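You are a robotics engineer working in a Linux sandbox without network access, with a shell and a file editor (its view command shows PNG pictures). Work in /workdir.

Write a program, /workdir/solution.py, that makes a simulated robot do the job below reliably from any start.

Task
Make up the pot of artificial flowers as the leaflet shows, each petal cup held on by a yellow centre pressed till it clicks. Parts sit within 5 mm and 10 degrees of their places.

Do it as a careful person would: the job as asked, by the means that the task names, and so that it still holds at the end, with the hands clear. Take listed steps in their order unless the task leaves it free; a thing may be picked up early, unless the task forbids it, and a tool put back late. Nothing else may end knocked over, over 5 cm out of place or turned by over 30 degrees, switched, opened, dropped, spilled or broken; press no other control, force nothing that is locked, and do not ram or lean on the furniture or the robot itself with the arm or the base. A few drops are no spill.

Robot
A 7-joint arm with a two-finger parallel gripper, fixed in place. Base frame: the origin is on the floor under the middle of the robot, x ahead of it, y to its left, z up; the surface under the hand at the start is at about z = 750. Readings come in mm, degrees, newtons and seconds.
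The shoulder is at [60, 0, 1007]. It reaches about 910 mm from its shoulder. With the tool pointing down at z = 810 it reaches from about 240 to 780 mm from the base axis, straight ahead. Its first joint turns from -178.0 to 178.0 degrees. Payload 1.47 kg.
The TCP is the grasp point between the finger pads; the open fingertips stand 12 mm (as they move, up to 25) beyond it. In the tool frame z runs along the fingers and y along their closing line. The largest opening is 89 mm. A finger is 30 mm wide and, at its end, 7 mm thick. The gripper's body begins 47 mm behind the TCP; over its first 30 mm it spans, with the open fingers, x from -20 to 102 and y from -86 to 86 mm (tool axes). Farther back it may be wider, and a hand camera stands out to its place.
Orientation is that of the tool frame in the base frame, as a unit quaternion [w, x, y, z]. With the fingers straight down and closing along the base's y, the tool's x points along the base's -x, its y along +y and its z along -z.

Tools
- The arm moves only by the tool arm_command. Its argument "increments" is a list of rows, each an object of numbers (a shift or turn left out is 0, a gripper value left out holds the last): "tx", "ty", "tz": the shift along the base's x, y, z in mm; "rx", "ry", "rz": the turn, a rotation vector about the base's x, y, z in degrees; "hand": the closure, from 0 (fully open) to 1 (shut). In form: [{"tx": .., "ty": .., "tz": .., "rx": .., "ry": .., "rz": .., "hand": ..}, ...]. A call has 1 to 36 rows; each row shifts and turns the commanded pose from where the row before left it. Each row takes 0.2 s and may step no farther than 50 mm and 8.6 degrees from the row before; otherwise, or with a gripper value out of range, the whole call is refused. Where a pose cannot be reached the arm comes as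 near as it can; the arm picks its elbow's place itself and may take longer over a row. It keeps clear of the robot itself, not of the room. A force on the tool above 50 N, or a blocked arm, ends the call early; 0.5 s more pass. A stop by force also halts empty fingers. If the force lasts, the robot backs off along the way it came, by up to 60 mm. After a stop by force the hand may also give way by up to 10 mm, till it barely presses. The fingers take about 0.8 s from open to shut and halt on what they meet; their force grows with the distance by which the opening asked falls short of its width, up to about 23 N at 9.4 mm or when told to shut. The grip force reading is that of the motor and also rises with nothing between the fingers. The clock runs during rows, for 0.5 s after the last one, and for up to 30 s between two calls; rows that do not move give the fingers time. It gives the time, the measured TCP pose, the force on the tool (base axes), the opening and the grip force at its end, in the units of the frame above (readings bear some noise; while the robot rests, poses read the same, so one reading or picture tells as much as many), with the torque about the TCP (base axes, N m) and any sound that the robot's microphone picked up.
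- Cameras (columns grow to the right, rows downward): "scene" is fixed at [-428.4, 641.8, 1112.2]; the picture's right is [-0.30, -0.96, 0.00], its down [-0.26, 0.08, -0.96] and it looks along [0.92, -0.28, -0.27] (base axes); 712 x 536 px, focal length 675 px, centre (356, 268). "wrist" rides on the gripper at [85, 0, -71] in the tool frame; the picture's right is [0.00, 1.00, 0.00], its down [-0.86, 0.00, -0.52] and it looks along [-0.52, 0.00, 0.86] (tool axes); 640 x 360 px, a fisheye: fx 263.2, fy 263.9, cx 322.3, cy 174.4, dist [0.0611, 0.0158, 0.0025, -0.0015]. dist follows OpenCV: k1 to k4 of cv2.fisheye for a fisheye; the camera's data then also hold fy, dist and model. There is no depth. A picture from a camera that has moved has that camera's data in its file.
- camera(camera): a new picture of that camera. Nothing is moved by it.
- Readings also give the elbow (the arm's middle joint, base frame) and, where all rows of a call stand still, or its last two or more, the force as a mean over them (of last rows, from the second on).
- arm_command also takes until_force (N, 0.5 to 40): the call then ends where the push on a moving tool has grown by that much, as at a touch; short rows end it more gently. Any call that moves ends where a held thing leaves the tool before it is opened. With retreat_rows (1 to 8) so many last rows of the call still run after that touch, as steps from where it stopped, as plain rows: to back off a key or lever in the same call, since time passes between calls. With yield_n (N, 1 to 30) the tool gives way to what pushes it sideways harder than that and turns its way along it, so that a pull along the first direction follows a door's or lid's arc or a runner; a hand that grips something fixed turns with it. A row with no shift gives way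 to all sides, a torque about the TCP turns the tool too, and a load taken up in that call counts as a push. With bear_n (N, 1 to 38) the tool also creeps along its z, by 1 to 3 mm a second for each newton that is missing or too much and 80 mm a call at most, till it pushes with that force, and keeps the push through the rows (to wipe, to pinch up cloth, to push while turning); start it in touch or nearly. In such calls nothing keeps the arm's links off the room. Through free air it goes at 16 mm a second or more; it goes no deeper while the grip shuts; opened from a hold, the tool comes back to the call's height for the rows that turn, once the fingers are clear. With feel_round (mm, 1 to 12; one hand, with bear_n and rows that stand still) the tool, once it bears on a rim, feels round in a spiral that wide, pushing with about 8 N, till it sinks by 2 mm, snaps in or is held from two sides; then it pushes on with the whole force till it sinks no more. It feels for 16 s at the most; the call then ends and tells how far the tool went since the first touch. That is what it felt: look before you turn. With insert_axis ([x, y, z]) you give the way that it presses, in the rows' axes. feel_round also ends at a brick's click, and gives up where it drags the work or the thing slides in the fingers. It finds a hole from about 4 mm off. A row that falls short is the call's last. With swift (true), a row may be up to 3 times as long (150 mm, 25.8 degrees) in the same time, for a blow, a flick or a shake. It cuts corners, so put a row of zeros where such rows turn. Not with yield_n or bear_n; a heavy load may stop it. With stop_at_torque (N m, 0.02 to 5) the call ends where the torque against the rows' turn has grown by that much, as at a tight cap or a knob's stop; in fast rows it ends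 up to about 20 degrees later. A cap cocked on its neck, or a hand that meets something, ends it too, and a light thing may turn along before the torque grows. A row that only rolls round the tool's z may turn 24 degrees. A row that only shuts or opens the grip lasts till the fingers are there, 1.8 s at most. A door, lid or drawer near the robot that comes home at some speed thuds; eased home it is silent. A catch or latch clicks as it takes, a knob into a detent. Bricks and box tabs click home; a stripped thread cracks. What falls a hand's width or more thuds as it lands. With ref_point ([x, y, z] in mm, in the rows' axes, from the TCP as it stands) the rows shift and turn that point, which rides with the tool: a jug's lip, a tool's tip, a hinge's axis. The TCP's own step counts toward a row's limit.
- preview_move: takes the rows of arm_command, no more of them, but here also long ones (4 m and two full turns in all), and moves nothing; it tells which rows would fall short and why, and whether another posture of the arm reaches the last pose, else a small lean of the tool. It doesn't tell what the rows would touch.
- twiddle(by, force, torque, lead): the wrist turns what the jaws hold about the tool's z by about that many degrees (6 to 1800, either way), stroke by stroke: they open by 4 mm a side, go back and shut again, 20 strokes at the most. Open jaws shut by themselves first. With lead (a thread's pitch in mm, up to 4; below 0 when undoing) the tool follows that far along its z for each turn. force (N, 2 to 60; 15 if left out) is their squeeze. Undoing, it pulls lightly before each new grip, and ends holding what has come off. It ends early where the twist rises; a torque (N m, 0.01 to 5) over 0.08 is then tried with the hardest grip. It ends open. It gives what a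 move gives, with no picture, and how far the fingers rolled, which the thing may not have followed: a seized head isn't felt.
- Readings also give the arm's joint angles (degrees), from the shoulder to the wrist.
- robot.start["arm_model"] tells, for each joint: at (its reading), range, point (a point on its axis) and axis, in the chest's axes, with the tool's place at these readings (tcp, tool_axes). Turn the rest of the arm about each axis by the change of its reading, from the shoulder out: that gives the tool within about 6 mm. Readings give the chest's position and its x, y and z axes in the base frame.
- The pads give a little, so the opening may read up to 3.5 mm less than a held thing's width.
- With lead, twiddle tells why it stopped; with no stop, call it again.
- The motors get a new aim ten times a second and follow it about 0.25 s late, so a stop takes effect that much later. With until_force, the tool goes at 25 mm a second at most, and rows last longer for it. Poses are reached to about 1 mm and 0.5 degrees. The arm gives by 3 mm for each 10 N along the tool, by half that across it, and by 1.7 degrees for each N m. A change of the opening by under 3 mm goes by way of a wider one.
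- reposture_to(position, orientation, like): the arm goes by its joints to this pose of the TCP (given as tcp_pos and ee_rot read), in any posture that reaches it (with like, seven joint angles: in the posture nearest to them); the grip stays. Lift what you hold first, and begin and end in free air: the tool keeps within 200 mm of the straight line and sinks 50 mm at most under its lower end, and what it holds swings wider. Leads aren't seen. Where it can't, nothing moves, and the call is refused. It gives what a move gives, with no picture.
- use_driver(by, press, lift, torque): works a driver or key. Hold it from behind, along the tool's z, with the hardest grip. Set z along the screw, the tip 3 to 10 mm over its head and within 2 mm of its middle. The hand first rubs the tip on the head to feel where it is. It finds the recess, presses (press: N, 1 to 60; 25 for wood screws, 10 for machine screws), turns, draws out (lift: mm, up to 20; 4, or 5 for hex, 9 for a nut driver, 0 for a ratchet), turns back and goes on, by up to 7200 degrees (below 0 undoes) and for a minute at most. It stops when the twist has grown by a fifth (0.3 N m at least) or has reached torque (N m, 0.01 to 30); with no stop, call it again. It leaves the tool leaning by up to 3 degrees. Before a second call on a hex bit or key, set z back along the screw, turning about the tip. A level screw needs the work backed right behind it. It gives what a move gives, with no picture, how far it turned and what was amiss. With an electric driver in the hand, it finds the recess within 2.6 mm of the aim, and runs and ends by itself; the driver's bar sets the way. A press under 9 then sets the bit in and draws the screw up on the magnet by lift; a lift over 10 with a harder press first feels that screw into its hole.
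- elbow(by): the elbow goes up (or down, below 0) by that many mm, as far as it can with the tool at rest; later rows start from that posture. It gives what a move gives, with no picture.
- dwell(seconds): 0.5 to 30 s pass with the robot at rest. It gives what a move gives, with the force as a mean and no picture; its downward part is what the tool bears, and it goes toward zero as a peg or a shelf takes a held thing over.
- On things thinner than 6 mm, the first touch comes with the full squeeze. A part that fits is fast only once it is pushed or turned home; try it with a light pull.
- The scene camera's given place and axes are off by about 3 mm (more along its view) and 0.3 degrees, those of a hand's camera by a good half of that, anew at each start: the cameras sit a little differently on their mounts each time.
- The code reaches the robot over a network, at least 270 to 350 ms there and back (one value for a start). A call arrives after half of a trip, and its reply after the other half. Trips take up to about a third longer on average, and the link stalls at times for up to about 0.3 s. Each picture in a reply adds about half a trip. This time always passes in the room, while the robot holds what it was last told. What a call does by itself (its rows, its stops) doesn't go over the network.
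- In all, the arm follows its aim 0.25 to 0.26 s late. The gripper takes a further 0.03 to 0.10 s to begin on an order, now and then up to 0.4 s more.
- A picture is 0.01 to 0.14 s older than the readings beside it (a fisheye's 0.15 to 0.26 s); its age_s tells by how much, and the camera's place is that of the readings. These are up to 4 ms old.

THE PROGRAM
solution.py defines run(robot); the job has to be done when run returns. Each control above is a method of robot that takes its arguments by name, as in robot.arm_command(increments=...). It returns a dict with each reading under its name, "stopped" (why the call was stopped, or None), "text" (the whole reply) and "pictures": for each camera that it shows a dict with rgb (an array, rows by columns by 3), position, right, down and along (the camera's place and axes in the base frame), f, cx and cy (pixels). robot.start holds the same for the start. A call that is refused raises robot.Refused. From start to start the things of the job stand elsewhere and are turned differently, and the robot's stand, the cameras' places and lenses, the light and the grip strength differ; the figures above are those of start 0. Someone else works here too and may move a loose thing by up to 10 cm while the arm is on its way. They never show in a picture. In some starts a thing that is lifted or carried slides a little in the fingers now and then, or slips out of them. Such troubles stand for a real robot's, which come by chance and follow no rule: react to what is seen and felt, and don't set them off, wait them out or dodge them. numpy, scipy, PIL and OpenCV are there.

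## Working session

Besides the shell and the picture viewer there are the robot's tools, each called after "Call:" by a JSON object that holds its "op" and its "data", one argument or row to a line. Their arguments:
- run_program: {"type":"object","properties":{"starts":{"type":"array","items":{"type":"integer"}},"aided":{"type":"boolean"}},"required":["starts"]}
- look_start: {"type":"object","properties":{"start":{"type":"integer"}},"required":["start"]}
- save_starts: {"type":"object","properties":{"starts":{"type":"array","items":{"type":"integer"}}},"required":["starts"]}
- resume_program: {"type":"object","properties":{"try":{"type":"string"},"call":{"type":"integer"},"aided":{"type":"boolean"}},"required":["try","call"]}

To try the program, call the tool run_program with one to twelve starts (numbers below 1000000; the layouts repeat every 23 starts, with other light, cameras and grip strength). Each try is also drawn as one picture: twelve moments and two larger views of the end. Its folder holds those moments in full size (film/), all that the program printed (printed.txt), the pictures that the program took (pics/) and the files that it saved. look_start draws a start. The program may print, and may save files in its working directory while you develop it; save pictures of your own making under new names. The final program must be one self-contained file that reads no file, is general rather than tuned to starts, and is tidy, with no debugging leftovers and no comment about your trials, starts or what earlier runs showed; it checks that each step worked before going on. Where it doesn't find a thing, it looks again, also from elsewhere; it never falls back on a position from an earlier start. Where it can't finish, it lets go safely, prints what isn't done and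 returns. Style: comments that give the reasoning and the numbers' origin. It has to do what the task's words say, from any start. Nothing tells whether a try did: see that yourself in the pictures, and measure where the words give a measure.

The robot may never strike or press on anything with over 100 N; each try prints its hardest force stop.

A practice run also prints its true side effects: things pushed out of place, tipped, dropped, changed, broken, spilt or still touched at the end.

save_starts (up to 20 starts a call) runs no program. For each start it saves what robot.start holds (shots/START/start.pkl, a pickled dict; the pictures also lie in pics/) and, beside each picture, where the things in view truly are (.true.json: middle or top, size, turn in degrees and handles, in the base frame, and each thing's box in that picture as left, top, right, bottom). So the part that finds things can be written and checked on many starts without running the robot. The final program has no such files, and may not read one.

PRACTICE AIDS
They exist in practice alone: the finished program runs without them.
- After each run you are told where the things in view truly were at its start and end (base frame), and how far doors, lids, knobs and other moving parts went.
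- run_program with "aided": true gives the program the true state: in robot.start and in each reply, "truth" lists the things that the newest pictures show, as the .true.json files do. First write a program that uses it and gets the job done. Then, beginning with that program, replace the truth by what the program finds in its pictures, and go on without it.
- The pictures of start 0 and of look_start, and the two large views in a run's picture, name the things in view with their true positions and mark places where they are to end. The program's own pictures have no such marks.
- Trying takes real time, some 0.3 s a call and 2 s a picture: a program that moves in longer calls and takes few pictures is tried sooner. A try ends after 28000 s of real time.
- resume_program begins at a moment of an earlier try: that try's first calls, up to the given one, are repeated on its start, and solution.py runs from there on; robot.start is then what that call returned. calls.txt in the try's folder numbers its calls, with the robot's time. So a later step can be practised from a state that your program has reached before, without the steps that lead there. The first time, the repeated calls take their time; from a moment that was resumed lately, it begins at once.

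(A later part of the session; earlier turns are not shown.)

```bash
cd /workdir && wc -l src/*.py dev_tail.py && cat src/a_geom.py src/f_arm.py
```

```text
   131 src/a_geom.py
   123 src/b_picture.py
   324 src/c_parts.py
    94 src/d_fit.py
   194 src/e_find.py
   233 src/f_arm.py
   453 src/g_worker.py
   364 src/h_job.py
    39 dev_tail.py
  1955 total
"""Makes up the pot of artificial flowers in the order of the leaflet.

The leaflet's steps: the stem block into the pot, four leaf sprigs into the corner holes, four flower stems into the
edge holes, a petal cup on each stem, a yellow centre on each cup, and the bud spike into the middle hole.

Every part goes the same way: find it from above, fit its outline in close pictures, choose a grasp that is clear both
where it lies and where it goes, measure it again in the fingers, push it home by feel, let go and look at the result.
Lengths are in mm, angles in degrees, forces in N.
"""
import cv2
import numpy as np
from scipy import ndimage
from scipy.optimize import least_squares
from scipy.spatial import cKDTree
from scipy.spatial.transform import Rotation

cv2.setNumThreads(1)
log = lambda *a: None  #dev

# ---------------------------------------------------------------------------------------------------------- geometry

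UP = np.array([0.0, 0.0, 1.0])
EAST = np.array([1.0, 0.0, 0.0])


def unit(v):
    v = np.asarray(v, float)
    return v / (np.linalg.norm(v, axis=-1, keepdims=True) + 1e-12)


def length(v):
    return np.linalg.norm(v, axis=-1)


def sin(deg):
    return np.sin(np.radians(deg))


def cos(deg):
    return np.cos(np.radians(deg))


def wrap(deg, period=360.0):
    return (deg + period / 2) % period - period / 2


def heading(deg):
    """The level unit vector(s) at that angle from the base's x."""
    deg = np.asarray(deg, float)
    return np.stack([cos(deg), sin(deg), 0 * deg], -1)


def bearing(v):
    return np.degrees(np.arctan2(v[..., 1], v[..., 0]))


def angle(a, b):
    return np.degrees(np.arccos(np.clip(np.sum(unit(a) * unit(b), -1), -1, 1)))


def leaning(tilt, toward):
    """The unit vector that leans from upright by `tilt` toward the bearing `toward`."""
    tilt = np.asarray(tilt, float)[..., None]
    return UP * cos(tilt) + heading(toward) * sin(tilt)


def turn(vector):
    """Rotation matrix of a rotation vector."""
    return Rotation.from_rotvec(np.radians(vector)).as_matrix()


def turn_vector(matrix):
    return np.degrees(Rotation.from_matrix(matrix).as_rotvec())


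def swing(a, b):
    """The smallest rotation that takes direction a to direction b."""
    return turn(unit(np.cross(a, b)) * angle(a, b))


def frame(z, x=None):
    """Axes (as columns) with that z, and x as near to the given one as may be."""
    z = unit(z)
    if x is None:
        x = np.where(np.abs(z[..., :1]) < 0.9, EAST, UP)
    x = unit(x - z * np.sum(x * z, -1, keepdims=True))
    z = np.broadcast_to(z, x.shape)
    return np.stack([x, np.cross(z, x), z], -1)


class Pose:
    """A place and axes. A round part's pose has its origin at the foot and z along it; `a * b` chains poses."""

    def __init__(self, p, R=None):
        self.p = np.array(p, float)
        self.R = np.eye(3) if R is None else np.array(R, float)

    def __mul__(self, other):
        return Pose(self.p + self.R @ other.p, self.R @ other.R)

    def inverse(self):
        return Pose(-self.R.T @ self.p, self.R.T)

    def to_world(self, points):
        return np.asarray(points, float) @ self.R.T + self.p

    def to_local(self, points):
        return (np.asarray(points, float) - self.p) @ self.R

    def moved(self, shift):
        return Pose(self.p + shift, self.R)

    def along(self, s):
        return self.p + self.z * s

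    @property
    def z(self):
        return self.R[:, 2]

    @property
    def yaw(self):
        return bearing(self.R[:, 0])


def flat_pose(p, yaw):
    return Pose(p, turn(UP * yaw))


def ramp(value, zero, one):
    """0 at `zero`, 1 at `one`, straight between and level beyond."""
    return np.clip((value - zero) / (one - zero), 0, 1)


# ---------------------------------------------------------------------------------------------------------- the arm

class Setback(Exception):
    """A step went wrong in a way that a new look and another try may mend."""


class Lost(Setback):
    """A thing is not where it was taken to be."""

    def __init__(self, thing, why):
        super().__init__(why)
        self.thing = thing


class Reach:
    """Inverse kinematics for the plain posture (elbow up, third joint at 0), to tell how well a pose can be reached."""

    def __init__(self, start):
        model = start["arm_model"]
        chest = Pose(start["chest position"], np.array(start["chest axes"]).T)
        self.at = np.array(model["at"], float)
        self.points, self.axes = chest.to_world(model["point"]), unit(model["axis"]) @ chest.R.T
        self.tool = chest * Pose(model["tcp"], frame(model["tool_axes"][2], np.array(model["tool_axes"][0])))

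    def forward(self, joints):
        """The tool's places and axes for rows of joint angles, and the Jacobians (turns weighted as at 300 mm)."""
        shift, turned = np.zeros((len(joints), 3)), np.tile(np.eye(3), (len(joints), 1, 1))
        points, axes = [], []
        for point, axis, change in zip(self.points, self.axes, (joints - self.at).T):
            points.append(shift + turned @ point)
            axes.append(turned @ axis)
            turned = turned @ turn(change[:, None] * axis)
            shift = points[-1] - turned @ point
        places = shift + turned @ self.tool.p
        columns = [np.c_[np.cross(axis, places - point), 300 * axis] for point, axis in zip(points, axes)]
        return places, turned @ self.tool.R, np.stack(columns, -1)

    def solve(self, poses):
        """Joint angles for the poses, and a cost: 0 in comfort, rising near a joint's end, a straight elbow or a
        straight wrist, and infinite out of reach."""
        places, axes = np.array([pose.p for pose in poses]), np.array([pose.R for pose in poses])
        wrists = places - WRIST_LENGTH * axes[..., 2] - self.points[0]
        joints = np.tile([0.0, 0, 0, 105, 0, 70, 0], (len(poses), 1))
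        joints[:, 0] = bearing(wrists)
        joints[:, 6] = wrap(joints[:, 0] - twist(axes))
        for _ in range(22):
            at, turned, jacobian = self.forward(joints)
            error = np.c_[places - at, 300 * np.radians(turn_vector(axes @ np.swapaxes(turned, 1, 2)))]
            jacobian[..., 2] = 0
            lifted = np.linalg.solve(jacobian @ np.swapaxes(jacobian, 1, 2) + 100 * np.eye(6), error[..., None])
            step = np.degrees(np.swapaxes(jacobian, 1, 2) @ lifted)[..., 0]
            joints += step / np.maximum(np.abs(step).max(1, keepdims=True) / 25, 1)
            if length(error).max() < 0.5:
                break
        joints = wrap(joints)
        strain = np.max([ramp(joints[:, 3], 45, 18), ramp(joints[:, 3], 168, 180.5), ramp(joints[:, 5], 28, 10),
                         ramp(joints[:, 5], 145, 168), ramp(np.abs(joints[:, 4]), 95, 140),
                         ramp(np.abs(joints[:, 6]), 150, 170), ramp(np.abs(joints[:, 1]), 85, 110)], 0)
        return joints, np.where((length(error) < 1) & (strain < 1), 4 * strain ** 2, np.inf)


def twist(axes):
    """The bearing that the tool's x has once the tool is swung to point straight down."""
    return np.degrees(np.arctan2(axes[..., 1, 0] + axes[..., 0, 1], axes[..., 0, 0] - axes[..., 1, 1]))


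def tool_axes(lean, yaw):
    """Tool axes from straight down with x at that bearing, then swung by the level rotation vector `lean`."""
    return turn(lean) @ frame(-UP, heading(yaw))


def leg(start, goal, step, turn_step, spin=None, eased=True):
    """Poses from start to goal, the start left out. With `spin`, the tool turns that far about the vertical while its
    lean changes evenly; else it turns the shortest way. Easing in and out keeps the lagging arm on the line."""
    change = turn_vector(goal.R @ start.R.T)
    leans = [turn_vector(swing(-UP, pose.z)) for pose in (start, goal)]
    turned = length(change) if spin is None else np.hypot(spin, length(leans[1] - leans[0])) * 1.15
    count = int(max(length(goal.p - start.p) / step, turned / turn_step) * (np.pi / 2 if eased else 1) + 0.999) or 1
    shares = np.arange(1, count + 1) / count
    if eased:
        shares = (1 - cos(180 * shares)) / 2
    if spin is None:
        return [Pose(start.p + (goal.p - start.p) * share, turn(change * share) @ start.R) for share in shares]
    yaw = twist(start.R)
    return [Pose(start.p + (goal.p - start.p) * share,
                 tool_axes(leans[0] + (leans[1] - leans[0]) * share, yaw + spin * share)) for share in shares]


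class Arm:
    """Moves and readings. `aim` is the commanded pose, from which the robot counts its rows; `pose` the measured one."""

    def __init__(self, robot):
        self.robot = robot
        self.reach = Reach(robot.start)
        self.holding = False
        self.note(robot.start)
        self.aim = self.pose

    def note(self, reply):
        w, x, y, z = reply["ee_rot"]
        self.pose = Pose(reply["tcp_pos"], Rotation.from_quat([x, y, z, w]).as_matrix())
        self.opening, self.joints = reply["width"], reply["joint angles"]
        self.force, self.elbow = np.array(reply["wrist_force"]), np.array(reply["elbow"])
        self.stopped, self.text = reply["stopped"], reply["text"]

    def follow(self, poses, **options):
        """Commands the poses in turn. False if the robot stopped early."""
        for first in range(0, len(poses), 36):
            rows, start = [], self.aim
            for pose in poses[first:first + 36]:
                change = np.r_[pose.p - self.aim.p, turn_vector(pose.R @ self.aim.R.T)]
                rows.append(dict(zip(("tx", "ty", "tz", "rx", "ry", "rz"), map(float, change))))
                self.aim = pose
            self.note(self.robot.arm_command(increments=rows, **options))
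            if self.stopped:
                # After a touch the commanded pose stays on its line, where the tool has got to.
                way = unit(self.aim.p - start.p)
                touched = "until_force" in options
                self.aim = Pose(start.p + way * (way @ (self.pose.p - start.p)), self.aim.R) if touched else self.pose
            self.check_hold()
            if self.stopped:
                return False
        return True

    def check_hold(self):
        """The thinnest thing to hold is a 4 mm pin, and the pads give by up to 3.5 mm on it."""
        if self.holding and self.opening < 1.5:
            self.holding = False
            raise Setback("it slipped out of the fingers")

    def straight(self, goal, step=12.0):
        """A short move through free air."""
        if not self.follow(leg(self.aim, goal, step, 5.0)):
            raise Setback(f"the arm was stopped: {self.stopped}")

    def feel(self, goal, step, force):
        """A straight move that ends at a touch, by `step` mm a row (0.2 s). True if nothing was touched."""
        return self.follow(leg(self.aim, goal, step, 2.0, eased=False), until_force=force)

    def settle(self, goal, point, free, tolerance):
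        """Nudges until a point (tool frame) is where the goal pose has it, but for an error along `free`. The joints
        stick and slip, so each nudge lands anew within about 1 mm, while the reading is good to 0.1 mm."""
        for _ in range(12):
            error = goal.to_world(point) - self.pose.to_world(point)
            if length(error - free * (free @ error)) < tolerance and length(error) < 1.5:
                break
            self.aim = self.aim.moved(-0.6 * error)
            self.follow([goal])
            tolerance += 0.03

    def grip(self, opening):
        closure = float(np.clip(1 - opening / FULL_OPENING, 0, 1))
        self.note(self.robot.arm_command(increments=[{"hand": closure}]))

    def raise_elbow(self):
        """The elbow drifts sideways from move to move. It is brought up again before it gets near things or takes a
        joint to its end."""
        shoulder = self.reach.points[1]
        line = self.pose.along(-WRIST_LENGTH) - shoulder
        if angle(np.cross(line, self.elbow - shoulder), np.cross(line, UP)) > 30:
            log("elbow", self.elbow, self.joints)  #dev
            self.note(self.robot.elbow(by=150))
            log("elbow", self.elbow, self.joints, self.pose.p - self.aim.p)  #dev

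    def swing_to(self, goal):
        """Goes by the joints into the plain posture. The path is not known, so both ends have to be high."""
        joints, _ = self.reach.solve([goal])
        x, y, z, w = map(float, Rotation.from_matrix(goal.R).as_quat())
        self.note(self.robot.reposture_to(position=[float(v) for v in goal.p], orientation=[w, x, y, z],
                                          like=[float(v) for v in joints[0]]))
        self.aim = self.pose if self.stopped else goal
        self.check_hold()


class Room:
    """The free space round the known things, to check poses of the hand and of what it holds."""
    FAR = 20.0

    def __init__(self, scene, without=()):
        self.scene = scene
        balls = [np.array([[0, 0, 0, 0.0]])] + [thing.balls() for thing in scene.things if thing not in without]
        if scene.leaflet:
            # The face is checked as a plane; its rim could reach in between the corners of the hand's boxes.
            share = np.linspace(0, 1, 50)[:, None]
            top, side = leaning(LEAFLET_LEAN, 0) * LEAFLET_SLOPE, heading(90) * LEAFLET_HALF
            rim = np.r_[top * share + side, top * share - side, top + side * (2 * share - 1)]
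            balls.append(np.c_[scene.leaflet.pose.to_world(rim), np.full(len(rim), 4.0)])
        self.balls = np.concatenate(balls)
        self.tree = cKDTree(self.balls[:, :3])

    def flat_gap(self, points, radii=0.0):
        """The gap to the table, the mat and the leaflet. The ground's height is known best, so it counts 4 mm more."""
        ground = np.where(self.scene.beyond_mat(points) < 4, MAT_Z, TABLE_Z)
        gaps = points[:, 2] - ground + 4
        if self.scene.leaflet:
            gaps = np.minimum(gaps, self.scene.before_leaflet(points) - 3)
        return (gaps - radii).min()

    def hand_gap(self, tool, opening):
        boxes = hand_boxes(opening)
        local = tool.to_local(self.balls[:, :3])
        local[:, 1] = np.abs(local[:, 1])
        near = ((local > boxes[:, 0].min(0) - self.FAR) & (local < boxes[:, 1].max(0) + self.FAR)).all(1)
        beyond = np.maximum(boxes[:, 0] - local[near, None], local[near, None] - boxes[:, 1])
        gaps = length(np.maximum(beyond, 0)) + np.minimum(beyond.max(-1), 0) - self.balls[near, 3:]
        return min(gaps.min(initial=self.FAR), self.flat_gap(tool.to_world(box_corners(boxes).reshape(-1, 3))))

    def part_gap(self, kind, pose):
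        points, radii = pose.to_world(kind.balls[:, :3]), kind.balls[:, 3]
        distances, which = self.tree.query(points)
        return min((distances - radii - self.balls[which, 3]).min(), self.flat_gap(points, radii), self.FAR)


def routes(start, goal):
    """Ways between two poses, the lowest first, as lists of (from, to, spin): straight, then up, across and down. The
    spin never takes the last joint through its stop, which lies where the camera faces the robot."""
    spin = wrap(twist(goal.R) - bearing(goal.p)) - wrap(twist(start.R) - bearing(start.p))
    spin += wrap(bearing(goal.p) - bearing(start.p))
    spins = [spin] if abs(spin) < 180 and abs(wrap(twist(start.R) - bearing(start.p))) < 140 else \
        [spin, spin - 360 * np.sign(spin)]
    for each in spins:
        yield [(start, goal, each)]
    for height in np.arange(max(start.p[2], goal.p[2]), 1190, 30.0):
        for pulled in (False, True):
            ends = []
            for pose in (start, goal):
                radius = length(pose.p[:2])
                level = pose.p[:2] * (np.clip(radius, 400, 640) / radius if pulled else 1)
                ends.append(Pose([*level, height], pose.R))
            for each in spins:
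                yield [(start, ends[0], None), (ends[0], ends[1], each), (ends[1], goal, None)]
```

```bash
cd /workdir && cat src/g_worker.py
```

```text
# ---------------------------------------------------------------------------------------------------------- handling

class Hold:
    """A way to hold a part. The pads pinch it `height` above its foot, where it is `width` wide; that point lies
    `across` from the pads' middle line and `depth` from their tips. The foot points `slant` degrees off the fingers'
    direction, toward the camera. The fingers come and go `play` wider than the part."""

    def __init__(self, height, width, slant, across, depth, play, cost):
        self.height, self.width, self.play, self.cost = height, width, play, cost
        self.pinch = np.array([across, 0, tip_reach(width) - depth])
        foot = np.array([sin(slant), 0, cos(slant)])
        self.pose = Pose(self.pinch + foot * height, frame(-foot, np.array([cos(slant), 0, -sin(slant)])))
        self.name = (height, slant, across, depth, play)  #dev


def holds(height, width, slants, acrosses, depth, cost=0.0):
    """Holds at one height. The first slant and offset are the best liked, and ample play is liked better than little."""
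    return [Hold(height, width, slant, across, depth, play, cost + 0.3 * i + 0.4 * j + 0.8 * k)
            for i, slant in enumerate(slants) for j, across in enumerate(acrosses) for k, play in enumerate((14, 8))]


# To be put in, a part is held near its top, so that the fingers stay above what is in the pot already, and with its foot
# in the camera's view. A centre is pinched by its last 8 mm alone: deeper, the fingers would catch in the cup.
HOLDS = {
    BLOCK: holds(28, 58, (0,), (0, 10, -10), 6),
    SPRIG: holds(96, 12, (45, 55, 35, 65), (9,), 6),
    STEM: holds(110, 14, (0, 15, -15), (0,), 12) + holds(110, 14, (50, 60, 40), (-12,), 4, 1.0),
    SPIKE: holds(155, 15, (0, 15, -15), (0,), 9) + holds(150, 15, (50, 60, 40), (-12,), 4, 1.0),
    CUP: holds(17, 48, (0,), (0,), 10) + holds(17, 48, (-10, -20), (0,), 10, 1.0),
    CENTRE: holds(20, 12.3, (0,), (0,), 3) + holds(20, 12.3, (-10, -20), (-8,), 3, 1.0)}
# Holds that serve only to carry a part to a free spot, from where it can be taken as above.
SHIFTING_HOLDS = {
    BLOCK: holds(26, 58, (20, -20), (0,), 10),
    SPRIG: holds(95, 12, (77, 95, 60), (10,), 5) + holds(30, 6, (77, 100, 55, 120), (0, -9), 4, 0.3)
    + holds(30, 6, (-77, -100, -55, -120), (0, 9), 4, 0.6) + holds(95, 12, (-77, -95, -60), (-10,), 5, 0.3)
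    + holds(12, 6, (77, -77, 100, -100, 125, -125), (0,), 4, 1.0),
    STEM: holds(110, 14, (88, -88), (0, 10, -10), 5) + holds(65, 6, (88, -88), (0,), 2),
    SPIKE: holds(140, 15, (88, -88), (0, 10, -10), 5),
    CUP: holds(17, 48, (0, 15, -15, 30, -30, 45, -45), (0,), 10),
    CENTRE: holds(18, 12.3, (45, 55, 65), (-11.5,), 4) + holds(18, 12.3, (15, -15, 30, -30), (0,), 6)
    + holds(12, 12.3, (90, -90), (0, 10, -10), 4.5, 1.0)}


def tightness(gap, ample):
    """The cost of a gap: nothing if it is ample, and infinite under 1 mm."""
    return np.inf if gap < 1 else 5 * ramp(gap, ample, 1) ** 2


def way_out(pose):
    """A standing part comes and goes along itself, a lying one straight up."""
    return pose.z if pose.z[2] > 0.7 else UP


def set_on_mat(kind, spot, axes):
    """The pose of a part with these axes that touches the mat, its middle over the spot."""
    pose = Pose(spot - axes[:, 2] * kind.height / 2, axes)
    return pose.moved(UP * (MAT_Z - (pose.to_world(kind.balls[:, :3])[:, 2] - kind.balls[:, 3]).min()))


def tools_round(kind, pose, held, step):
    """The tool's poses with a part at `pose`, rolled round the part's axis; `held` is the part in the tool frame. The
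    fingers point downward by 20 degrees at the least."""
    if kind.round:
        pose = Pose(pose.p, frame(pose.z, UP if abs(pose.z[2]) < 0.995 else EAST))
    rolls, tool = pose.R @ turn(UP * np.arange(0, 360, step if kind.round else kind.symmetry)[:, None]), held.inverse()
    return [Pose(pose.p + axes @ tool.p, axes @ tool.R) for axes in rolls if axes[2] @ tool.z < -sin(20)]


class Worker:
    """Looks at things, picks them up and puts them down, clear of all else."""

    def __init__(self, robot):
        self.robot, self.arm = robot, Arm(robot)
        camera = robot.start["pictures"]["wrist"]
        self.mount = self.arm.pose.inverse() * Pose(camera["position"],
                                                    np.array([camera[axis] for axis in ("right", "down", "along")]).T)
        self.white = np.array([1.0, 1.0, 0.92])         # indoor light, until the mat has been seen
        self.scene = None
        self.held = self.hold = self.in_hand = None     # the thing, how it was taken, its pose in the tool frame
        self.failed_grasps = []

    # ---- moving

    def gap(self, room, tool):
        gap = room.hand_gap(tool, self.arm.opening)
        return min(gap, room.part_gap(self.held.kind, tool * self.in_hand)) if self.held else gap

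    def cheapest(self, options, penalty, away=None):
        """The best of (cost, tool pose, ...) options, with reach and `penalty(option)` added: (cost, option). The pose
        has to be in reach also when it is shifted by `away(option)`."""
        best, options = (np.inf, None), sorted(options, key=lambda option: option[0])
        while options and options[0][0] < best[0]:
            some, options = options[:60], options[60:]
            tools = [option[1] for option in some] + [option[1].moved(away(option)) for option in some if away]
            costs = [option[0] for option in some] + self.arm.reach.solve(tools)[1].reshape(-1, len(some)).max(0)
            for number in np.argsort(costs):
                if costs[number] >= best[0]:
                    break
                best = min(best, (costs[number] + penalty(some[number]), some[number]), key=lambda b: b[0])
        return best

    def detour(self, tool):
        """A small cost for leaning the tool and for turning it far from how it stands."""
        cosines = np.clip([-tool.z[2], (np.sum(tool.R * self.arm.aim.R) - 1) / 2], -1, 1)
        return np.degrees(np.arccos(cosines)) @ [1 / 70, 1 / 250]

    def clear_route(self, start, goal):
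        """The first route that is in reach and 14 mm clear, or near its ends as clear as they are."""
        room = Room(self.scene, [self.held])
        ends = [(end.p, min(self.gap(room, end) - 2, 14)) for end in (start, goal)]
        for route in routes(start, goal):
            poses = [pose for a, b, spin in route for pose in leg(a, b, 12, 5, spin, eased=False)]
            needs = [min([14] + [gap for at, gap in ends if length(pose.p - at) < 130]) for pose in poses]
            if all(self.gap(room, pose) >= need for pose, need in zip(poses, needs)):
                joints, costs = self.arm.reach.solve(poses)
                started = np.isfinite(costs).argmax()
                if np.isfinite(costs[started:]).all() and started < 8 and \
                        np.abs(np.diff(joints[started:], axis=0)).max(initial=0) < 25:
                    return route
        return None

    def travel(self, goal):
        """Goes to a pose by a clear route; where the arm falls short, once more from its plain posture."""
        arm = self.arm
        arm.raise_elbow()
        for _ in range(2):
            route = self.clear_route(arm.aim, goal)
            if route:
                poses = [pose for a, b, spin in route if spin is not None or length(b.p - a.p) > 1
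                         for pose in leg(a, b, 45, 8.3, spin)]
                if not arm.follow(poses + [goal]):
                    raise Setback(f"the arm was stopped: {arm.stopped}")
                if length(arm.pose.p - goal.p) > 2.5:
                    arm.aim = arm.pose
                    if length(arm.pose.p - goal.p) < 15:
                        arm.straight(goal)
                if length(arm.pose.p - goal.p) < 4 and length(turn_vector(arm.pose.R @ goal.R.T)) < 2:
                    return
            log("travel: reposture", bool(route), goal.p, arm.pose.p, arm.joints)  #dev
            self.stand_over(bearing(goal.p))
        raise Setback("there is no clear way there")

    def stand_over(self, toward):
        """Rises above all that is on the table (the leaflet ends at z = 1020) and takes the plain posture, looking down
        on the table at that bearing."""
        arm = self.arm
        arm.aim = arm.pose
        height = 1110 + (self.held.kind.height if self.held else 0) / 2
        if arm.pose.p[2] < height:
            arm.straight(arm.aim.moved(UP * min(height - arm.pose.p[2], 100)), 40)
            level = arm.pose.p[:2] * np.clip(length(arm.pose.p[:2]), 380, 620) / length(arm.pose.p[:2])
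            arm.straight(Pose([*level, height], arm.aim.R), 40)
        arm.swing_to(Pose(heading(toward) * 510 + UP * height, tool_axes(heading(toward - 90) * 24, toward)))

    # ---- looking

    def picture(self):
        """A picture from where the arm rests. The camera's place is reckoned from the tool's, which the rows steer."""
        data = self.robot.camera(camera="wrist")["pictures"]["wrist"]
        return Picture(data, self.arm.pose, self.arm.opening, self.white, self.mount)

    def look(self, target, distance, slant, sides, yaw=None):
        """A picture of a point from about that distance and slant, from one of the bearings `sides`. The point shows
        above the fingers; with a part in them, above that too."""
        pitch = CAMERA_PITCH - (22 if self.held else 8)
        options = []
        for farther, steeper, aside in [(0, 0, 0), (0, 0, 25), (0, 0, -25), (0, 12, 0), (50, 0, 0), (60, 15, 40),
                                        (60, 15, -40), (130, slant, 0)]:
            for side in sides:
                out = leaning(max(slant - steeper, 0), side + aside)
                for facing in np.arange(0, 360, 30.0):
                    axes = frame(-out, heading(facing)) @ turn([0, pitch, 0])
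                    tool = Pose(target + out * (distance + farther) - axes @ CAMERA_AT, axes)
                    cost = farther / 40 + steeper / 12 + abs(aside) / 35 + self.detour(tool)
                    options.append((cost + (0 if yaw is None else abs(wrap(facing - yaw)) / 20), tool))
        room = Room(self.scene, [self.held])
        _, best = self.cheapest(options, lambda option: tightness(self.gap(room, option[1]) - 9, 10))
        if best is None:
            raise Setback("there is no clear place to look from")
        self.travel(best[1])
        return self.picture()

    def survey(self, spread=0.0, shift=0.0):
        """Eight pictures from 330 mm over the mat, in two rows; they overlap so that several show each place."""
        mat, pictures = self.scene.mat.pose, []
        spots = [(-140, y) for y in (300, 100, -100, -300)] + [(50, y) for y in (-300, -100, 100, 300)]
        if mat.to_local(self.arm.pose.p)[1] < 0:
            spots = [(x, -y) for x, y in spots]
        for x, y in spots:
            options = []
            for lean in (24, 16, 8, 32, 0):
                for inward in (0, 0.15, 0.3, 0.5):
                    axes = tool_axes(heading(mat.yaw - 90) * lean, mat.yaw)
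                    at = mat.to_world(np.array([x + np.sign(x) * spread, y + shift, 0]) * (1 - inward) + UP * 330)
                    options.append((abs(lean - 24) / 16 + inward * 5, Pose(at - axes @ CAMERA_AT, axes)))
            room = Room(self.scene, [self.held])
            _, best = self.cheapest(options, lambda option: tightness(self.gap(room, option[1]) - 9, 10))
            if best:
                self.travel(best[1])
                pictures.append(self.picture())
        return pictures

    def inspect(self, thing):
        """Fits a loose thing anew in a close picture: a lying one from its side, a cup from above its opening."""
        kind, toward = thing.kind, bearing(thing.pose.z)
        lying = thing.tilt > 45 and kind is not CUP
        if lying and kind is CENTRE:
            return self.inspect_ends(thing)
        sides = toward + np.array([90, -90]) if lying else np.arange(0, 360, 60.0)
        if kind is CUP and thing.tilt > 15:
            sides = [toward]
        slant = {CUP: min(thing.tilt, 30) + 8, BLOCK: 15, POT: 5}.get(kind, 30)
        picture = self.look(thing.pose.along(kind.height * 0.6), 125 + kind.height * 0.5, slant, sides)
        self.refit(thing, picture, 1.0)

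    def inspect_ends(self, centre):
        """A lying centre looks much alike either way round, so it is seen from both ends, for its socket."""
        toward, flipped = bearing(centre.pose.z), Thing(CENTRE, centre.pose * Pose(UP * CENTRE.height, turn(EAST * 180)))
        for side in (toward + 180, toward):
            self.refit(centre, self.look(centre.middle, 135, 45, [side]), 1.0)
        views = centre.views[-2:]
        if self.scene.fit_resting(flipped, views, 0.7) > match(centre, views):
            centre.pose = flipped.pose
        log("ends", centre, flipped, match(centre, views))  #dev

    def refit(self, thing, picture, size):
        """Fits a loose thing in a new picture and its last views. If that picture does not bear it out, the thing has
        moved or was mistaken, and is sought round about in that picture alone."""
        scene, kind, before = self.scene, thing.kind, thing.pose
        thing.views = thing.views[:1] + thing.views[1:][-1:] + [picture]
        if thing.sunk:
            moves = np.r_[shifts(1.0, np.eye(3)[:2]), turns(0.4, np.eye(3)[:2]), shifts(0.5, UP)]
            fit(thing, thing.views, moves, contrast=0.5)
        else:
            scene.fit_resting(thing, thing.views, size)
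        if kind is SPRIG and match(thing, [picture]) < 0.8:
            other = scene.explain(kind, thing.middle, thing.views)
            if other and other.score > thing.score + 0.03 and length(other.middle - thing.middle) < 35:
                thing.pose, thing.score = other.pose, other.score
        log("refit", thing, "moved", thing.pose.p - before.p, "scores", [match(thing, [p]) for p in thing.views])  #dev
        if match(thing, [picture]) < 0.85 * LEAST_SCORE[kind]:
            thing.pose = before
            raise Lost(thing, f"the {kind.name} is no longer where it was")

    # ---- planning

    def placing(self, kind, in_hand, opening, seats, without):
        """The best tool pose that puts a part so held on one of the (cost, pose) seats: (cost, (cost, tool, seat))."""
        room = Room(self.scene, without)
        options = [(cost + angle(tool.z, -UP) / 50 + self.facing_cost(kind, tool, seat), tool, seat)
                   for cost, seat in seats for tool in tools_round(kind, seat, in_hand, 15.0)]

        def penalty(option):
            _, tool, seat = option
            return tightness(min(room.hand_gap(tool.moved(way_out(seat) * up), opening) for up in (0, 25, 55)), 10)
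        return self.cheapest(options, penalty, lambda option: way_out(option[2]) * 55)

    @staticmethod
    def facing_cost(kind, tool, seat):
        """A lying part is laid down with the pads level. From over the pot's middle, the camera sees a side hole past
        the leaves, and the head of the stem in it against the plain mat."""
        if seat.z[2] < 0.75:
            return abs(tool.R[2, 1]) * 5
        return angle(tool.R[:, 0], -seat.z * [1, 1, 0]) / 70 if kind is not SPRIG and seat.z[2] < 0.999 else 0.0

    def picking(self, thing, choices, afterward=lambda hold: 0.0, without=None):
        """The best grasp of a thing, counting what each hold costs `afterward`: (cost, (cost, tool, hold))."""
        room, options, later = Room(self.scene, [thing, without]), [], {}
        for hold in choices:
            for tool in tools_round(thing.kind, thing.pose, hold.pose, 10.0):
                tried = sum(length(tool.p - old.p) < 8 and length(turn_vector(tool.R @ old.R.T)) < 25
                            for old in self.failed_grasps)
                options.append((hold.cost + self.detour(tool) + abs(tool.R[2, 1]) * 3 + 3 * tried, tool, hold))

        def penalty(option):
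            _, tool, hold = option
            gap = room.hand_gap(tool, hold.width)
            for back in (0, 15, 30, 50):
                if gap >= 1:
                    gap = min(gap, room.hand_gap(tool.moved(-tool.z * back), hold.width + hold.play))
            if gap < 1:
                return np.inf
            if hold not in later:
                later[hold] = afterward(hold)
            return tightness(gap, 8) + later[hold]
        return self.cheapest(options, penalty, lambda option: -option[1].z * 50)

    def free_seats(self, thing):
        """Poses on the mat's freest spots in which a part can rest and be taken again: (cost, pose)."""
        kind, mat = thing.kind, self.scene.mat.pose
        room = Room(self.scene, [thing])
        spots = level_grid(mat, *(np.arange(40 - h, h - 39, 12.0) for h in MAT_HALF)).reshape(-1, 3)
        free = np.minimum(cKDTree(room.balls[:, :2]).query(spots[:, :2])[0], 70)
        free -= np.abs(length(spots[:, :2]) - 500) / 15
        seats = []
        for _ in range(7):
            spot = spots[free.argmax()]
            free[length(spots - spot) < 55] = -np.inf
            for tilt, _, _ in RESTS[kind] if kind is CENTRE else RESTS[kind][:1]:
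                for toward in bearing(-spot) + np.array([0, 35, -35, 70, -70, 105, -105] if tilt else [0]):
                    pose = set_on_mat(kind, spot, frame(leaning(tilt, toward), UP if tilt else heading(toward)))
                    cost = tightness(room.part_gap(kind, pose.moved(UP * 12)) - 4, 12)
                    if kind is CENTRE and tilt:
                        # It will have to be taken once more, to be stood up.
                        cost += 5 + abs(wrap(toward - bearing(-spot))) / 50
                    elif cost < np.inf:
                        cost += self.picking(Thing(kind, pose), HOLDS[kind], without=thing)[0]
                    seats.append((cost, pose))
        return sorted((seat for seat in seats if seat[0] < np.inf), key=lambda seat: seat[0])[:16]

    @staticmethod
    def aligned(kind, tool, in_hand, pose):
        """The tool pose nearest to `tool` that has the part at `pose`, but for a turn that changes nothing."""
        now = tool * in_hand
        turned = swing(now.z, pose.z)
        if not kind.round:
            turned = turn(pose.z * wrap(pose.yaw - bearing(turned @ now.R[:, 0]), kind.symmetry)) @ turned
        return Pose(pose.p - turned @ tool.R @ in_hand.p, turned @ tool.R)

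    # ---- taking and leaving

    def grasp(self, thing, tool, hold):
        """Takes a thing, lifts it clear and measures it in the fingers. A last picture from 45 mm off shows whether it
        is still there."""
        arm, kind = self.arm, thing.kind
        arm.grip(hold.width + hold.play)
        self.travel(tool.moved(-tool.z * 45))
        self.refit(thing, self.picture(), 0.5)
        tool = self.aligned(kind, tool, hold.pose, thing.pose)
        stops = [arm.aim] + [tool.moved(-tool.z * far) for far in (35, 8, 0)]
        way = [pose for a, b, step in zip(stops, stops[1:], (5, 5, 2)) for pose in leg(a, b, step, 2.0, eased=False)]
        back = tool.moved(-tool.z * 45)
        self.failed_grasps.append(tool)
        if arm.follow(way, until_force=3):
            arm.settle(tool, hold.pinch, 0 * UP, 0.7 if kind is CENTRE else 1.2)
        elif length(arm.pose.p - tool.p) > 2:
            log("met", hold.name, arm.pose.R.T @ (arm.pose.p - tool.p), arm.pose.R.T @ arm.force)  #dev
            arm.straight(back)
            raise Setback(f"a finger met something on its way to the {kind.name}")
        arm.grip(0)
        log("grasp", hold.name, "width", arm.opening, "force", arm.force, "err", arm.pose.p - tool.p)  #dev
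        # A centre that reads thinner than it is has been caught by its rounded top alone.
        if abs(arm.opening - hold.width) > (0.7 if kind is CENTRE else 4):
            arm.grip(hold.width + hold.play)
            arm.straight(back)
            raise Setback(f"the fingers missed the {kind.name}")
        self.failed_grasps.pop()
        self.held, self.hold, arm.holding = thing, hold, True
        # Shutting centres the part between the pads and lines it up with them.
        seen = arm.pose.inverse() * thing.pose
        axes = swing(seen.z, seen.z * [1, 0, 1]) @ seen.R
        self.in_hand = Pose(seen.along(hold.height) * [1, 0, 1] - axes[:, 2] * hold.height, axes)
        self.lift()

    def lift(self):
        """Draws the held part out of its holder, or lifts it the way that clears its neighbours best."""
        arm, thing = self.arm, self.held
        way = thing.pose.z * (thing.sunk + 14)
        if not thing.sunk:
            room, ways = Room(self.scene, [thing]), [UP] + list(leaning(40, np.arange(0, 360, 45.0)))
            gaps = [np.mean([min(self.gap(room, arm.aim.moved(way * far)), 6) for far in (12, 25, 40)]) for way in ways]
            way = ways[np.argmax(gaps - 1.5 * np.sign(np.arange(len(ways))))] * (25 if gaps[0] > 5 else 45)
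        thing.sunk, thing.views = 0.0, []
        if not arm.feel(arm.aim.moved(way), 4, 8):
            raise Setback(f"the {thing.kind.name} is caught")

    def measure_held(self, picture):
        """Fits the held part in a picture: first as it was, then as if it had slid. False if it does not show well. The
        camera lies in the plane between the pads, so of a shift in that plane it sees only the part across its view;
        a larger one is taken to have gone downward."""
        tool, kind, pinch = picture.tool, self.held.kind, picture.tool.to_world(self.hold.pinch)
        y, pose, long = tool.R[:, 1], tool * self.in_hand, kind.height > 100
        small = np.r_[shifts(0.8, unit(np.cross(y, pinch - picture.camera.p))), shifts(0.7, y),
                      turns(1.5 if long else 0.5, y), turns(1.0 if long else 0.5, np.cross(y, pose.z))]
        if not kind.round:
            small = np.r_[small, turns(1.5, pose.z)]
        tries = [Thing(Foot(kind) if long else kind, pose) for _ in range(2)]
        fit(tries[0], [picture], small, pinch, (3.0, 2.0, 1.0), contrast=0.6)
        fit(tries[1], [picture], np.r_[small, shifts(4, unit(UP - y * y[2])), turns(6, y)], pinch, (8.0, 4.0, 2.0, 1.0),
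            contrast=0.6)
        best = tries[1] if tries[1].score > tries[0].score + 0.05 else tries[0]
        now = tool.inverse() * best.pose
        shows = match(Thing(Foot(kind, alone=True), best.pose), [picture], 0.6) if long else best.score
        log("held", best, "foot", now.p - self.in_hand.p, "turn", angle(now.z, self.in_hand.z), [t.score for t in tries], "shows", shows)  #dev
        if shows > 0.3:
            self.in_hand = now
        return shows > 0.3

    def measure_clearly(self):
        """Measures the held part; a long one with nothing but the mat or the table behind its foot."""
        arm, kind, room = self.arm, self.held.kind, Room(self.scene, [self.held])

        def clutter(tool):
            foot = tool.to_world(self.in_hand.p)
            sight = unit(foot - tool.to_world(CAMERA_AT))
            if sight[2] > -0.3:
                return np.inf
            line = foot + sight * np.linspace(0, (TABLE_Z - foot[2]) / sight[2], 20)[:, None]
            edge = abs(self.scene.beyond_mat(line[-1]))
            return tightness(min(room.tree.query(line)[0].min(), edge, self.scene.before_leaflet(line[-1])) - 10, 10)

        if (kind.height < 100 or clutter(arm.pose) < 1) and self.measure_held(self.picture()):
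            return
        for nearest_spot in (25, 90):
            options = []
            for shift in level_grid(Pose(0 * UP), *2 * [np.arange(-200, 201, 25.0)]).reshape(-1, 3):
                for up in (0, 40, 90):
                    if length(shift) >= nearest_spot:
                        options.append(((length(shift) + up) / 60, arm.aim.moved(shift + UP * up)))
            _, best = self.cheapest(options, lambda option: clutter(option[1])
                                    + tightness(self.gap(room, option[1]) - 9, 10))
            if best:
                self.travel(best[1])
            if self.measure_held(self.picture()):
                return
        raise Setback(f"the {kind.name} does not show in the fingers")

    def release(self, play):
        """Opens by `play`, and draws the fingers off along the part and back."""
        arm, thing = self.arm, self.held
        thing.pose = arm.pose * self.in_hand
        self.held, arm.holding = None, False
        arm.grip(arm.opening + play)
        away = unit(way_out(thing.pose) - arm.aim.z)
        arm.feel(arm.aim.moved(away * 16), 4, 3)
        arm.straight(arm.aim.moved(away * 29))

    def put_down(self, seats=None):
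        """Sets the held part down by feel on a free spot of the mat. Where the hand cannot lay it flat, it is let go
        with one end on the mat, as nearly flat as may be."""
        arm, thing, kind = self.arm, self.held, self.held.kind
        seats = seats or self.free_seats(thing)
        leaned = [(cost + 2 + off / 10, set_on_mat(kind, seat.along(kind.height / 2), swing(seat.z, way) @ seat.R))
                  for cost, seat in seats for off in (22, 45)
                  for way in [leaning(abs(angle(seat.z, UP) - off), bearing(seat.z if seat.z[2] < 0.7 else seat.p))]]
        hanging = [(cost + 20, set_on_mat(kind, seat.p, tool_axes(0 * UP, bearing(seat.p)) @ self.in_hand.R))
                   for cost, seat in seats]
        _, best = self.placing(kind, self.in_hand, self.hold.width + 8, seats + leaned + hanging, [thing])
        if best is None:
            raise Setback(f"there is no free spot for the {kind.name}")
        _, tool, seat = best
        self.travel(tool.moved(UP * 25))
        if arm.feel(tool.moved(UP * 7), 4, 2):
            arm.feel(tool.moved(-UP * 8), 1.2, 1.5)
        log("put down", kind.name, seat.p, angle(seat.z, UP), "at", (arm.pose.p - tool.p), bool(arm.stopped))  #dev
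        self.release(8)
        thing.pose, picture = seat, self.picture()
        settled = self.scene.explain(kind, thing.middle, [picture])
        if not settled or settled.score < LEAST_SCORE[kind]:
            raise Lost(thing, f"the {kind.name} is not where it was put")
        thing.pose, thing.views = settled.pose, [picture]
```

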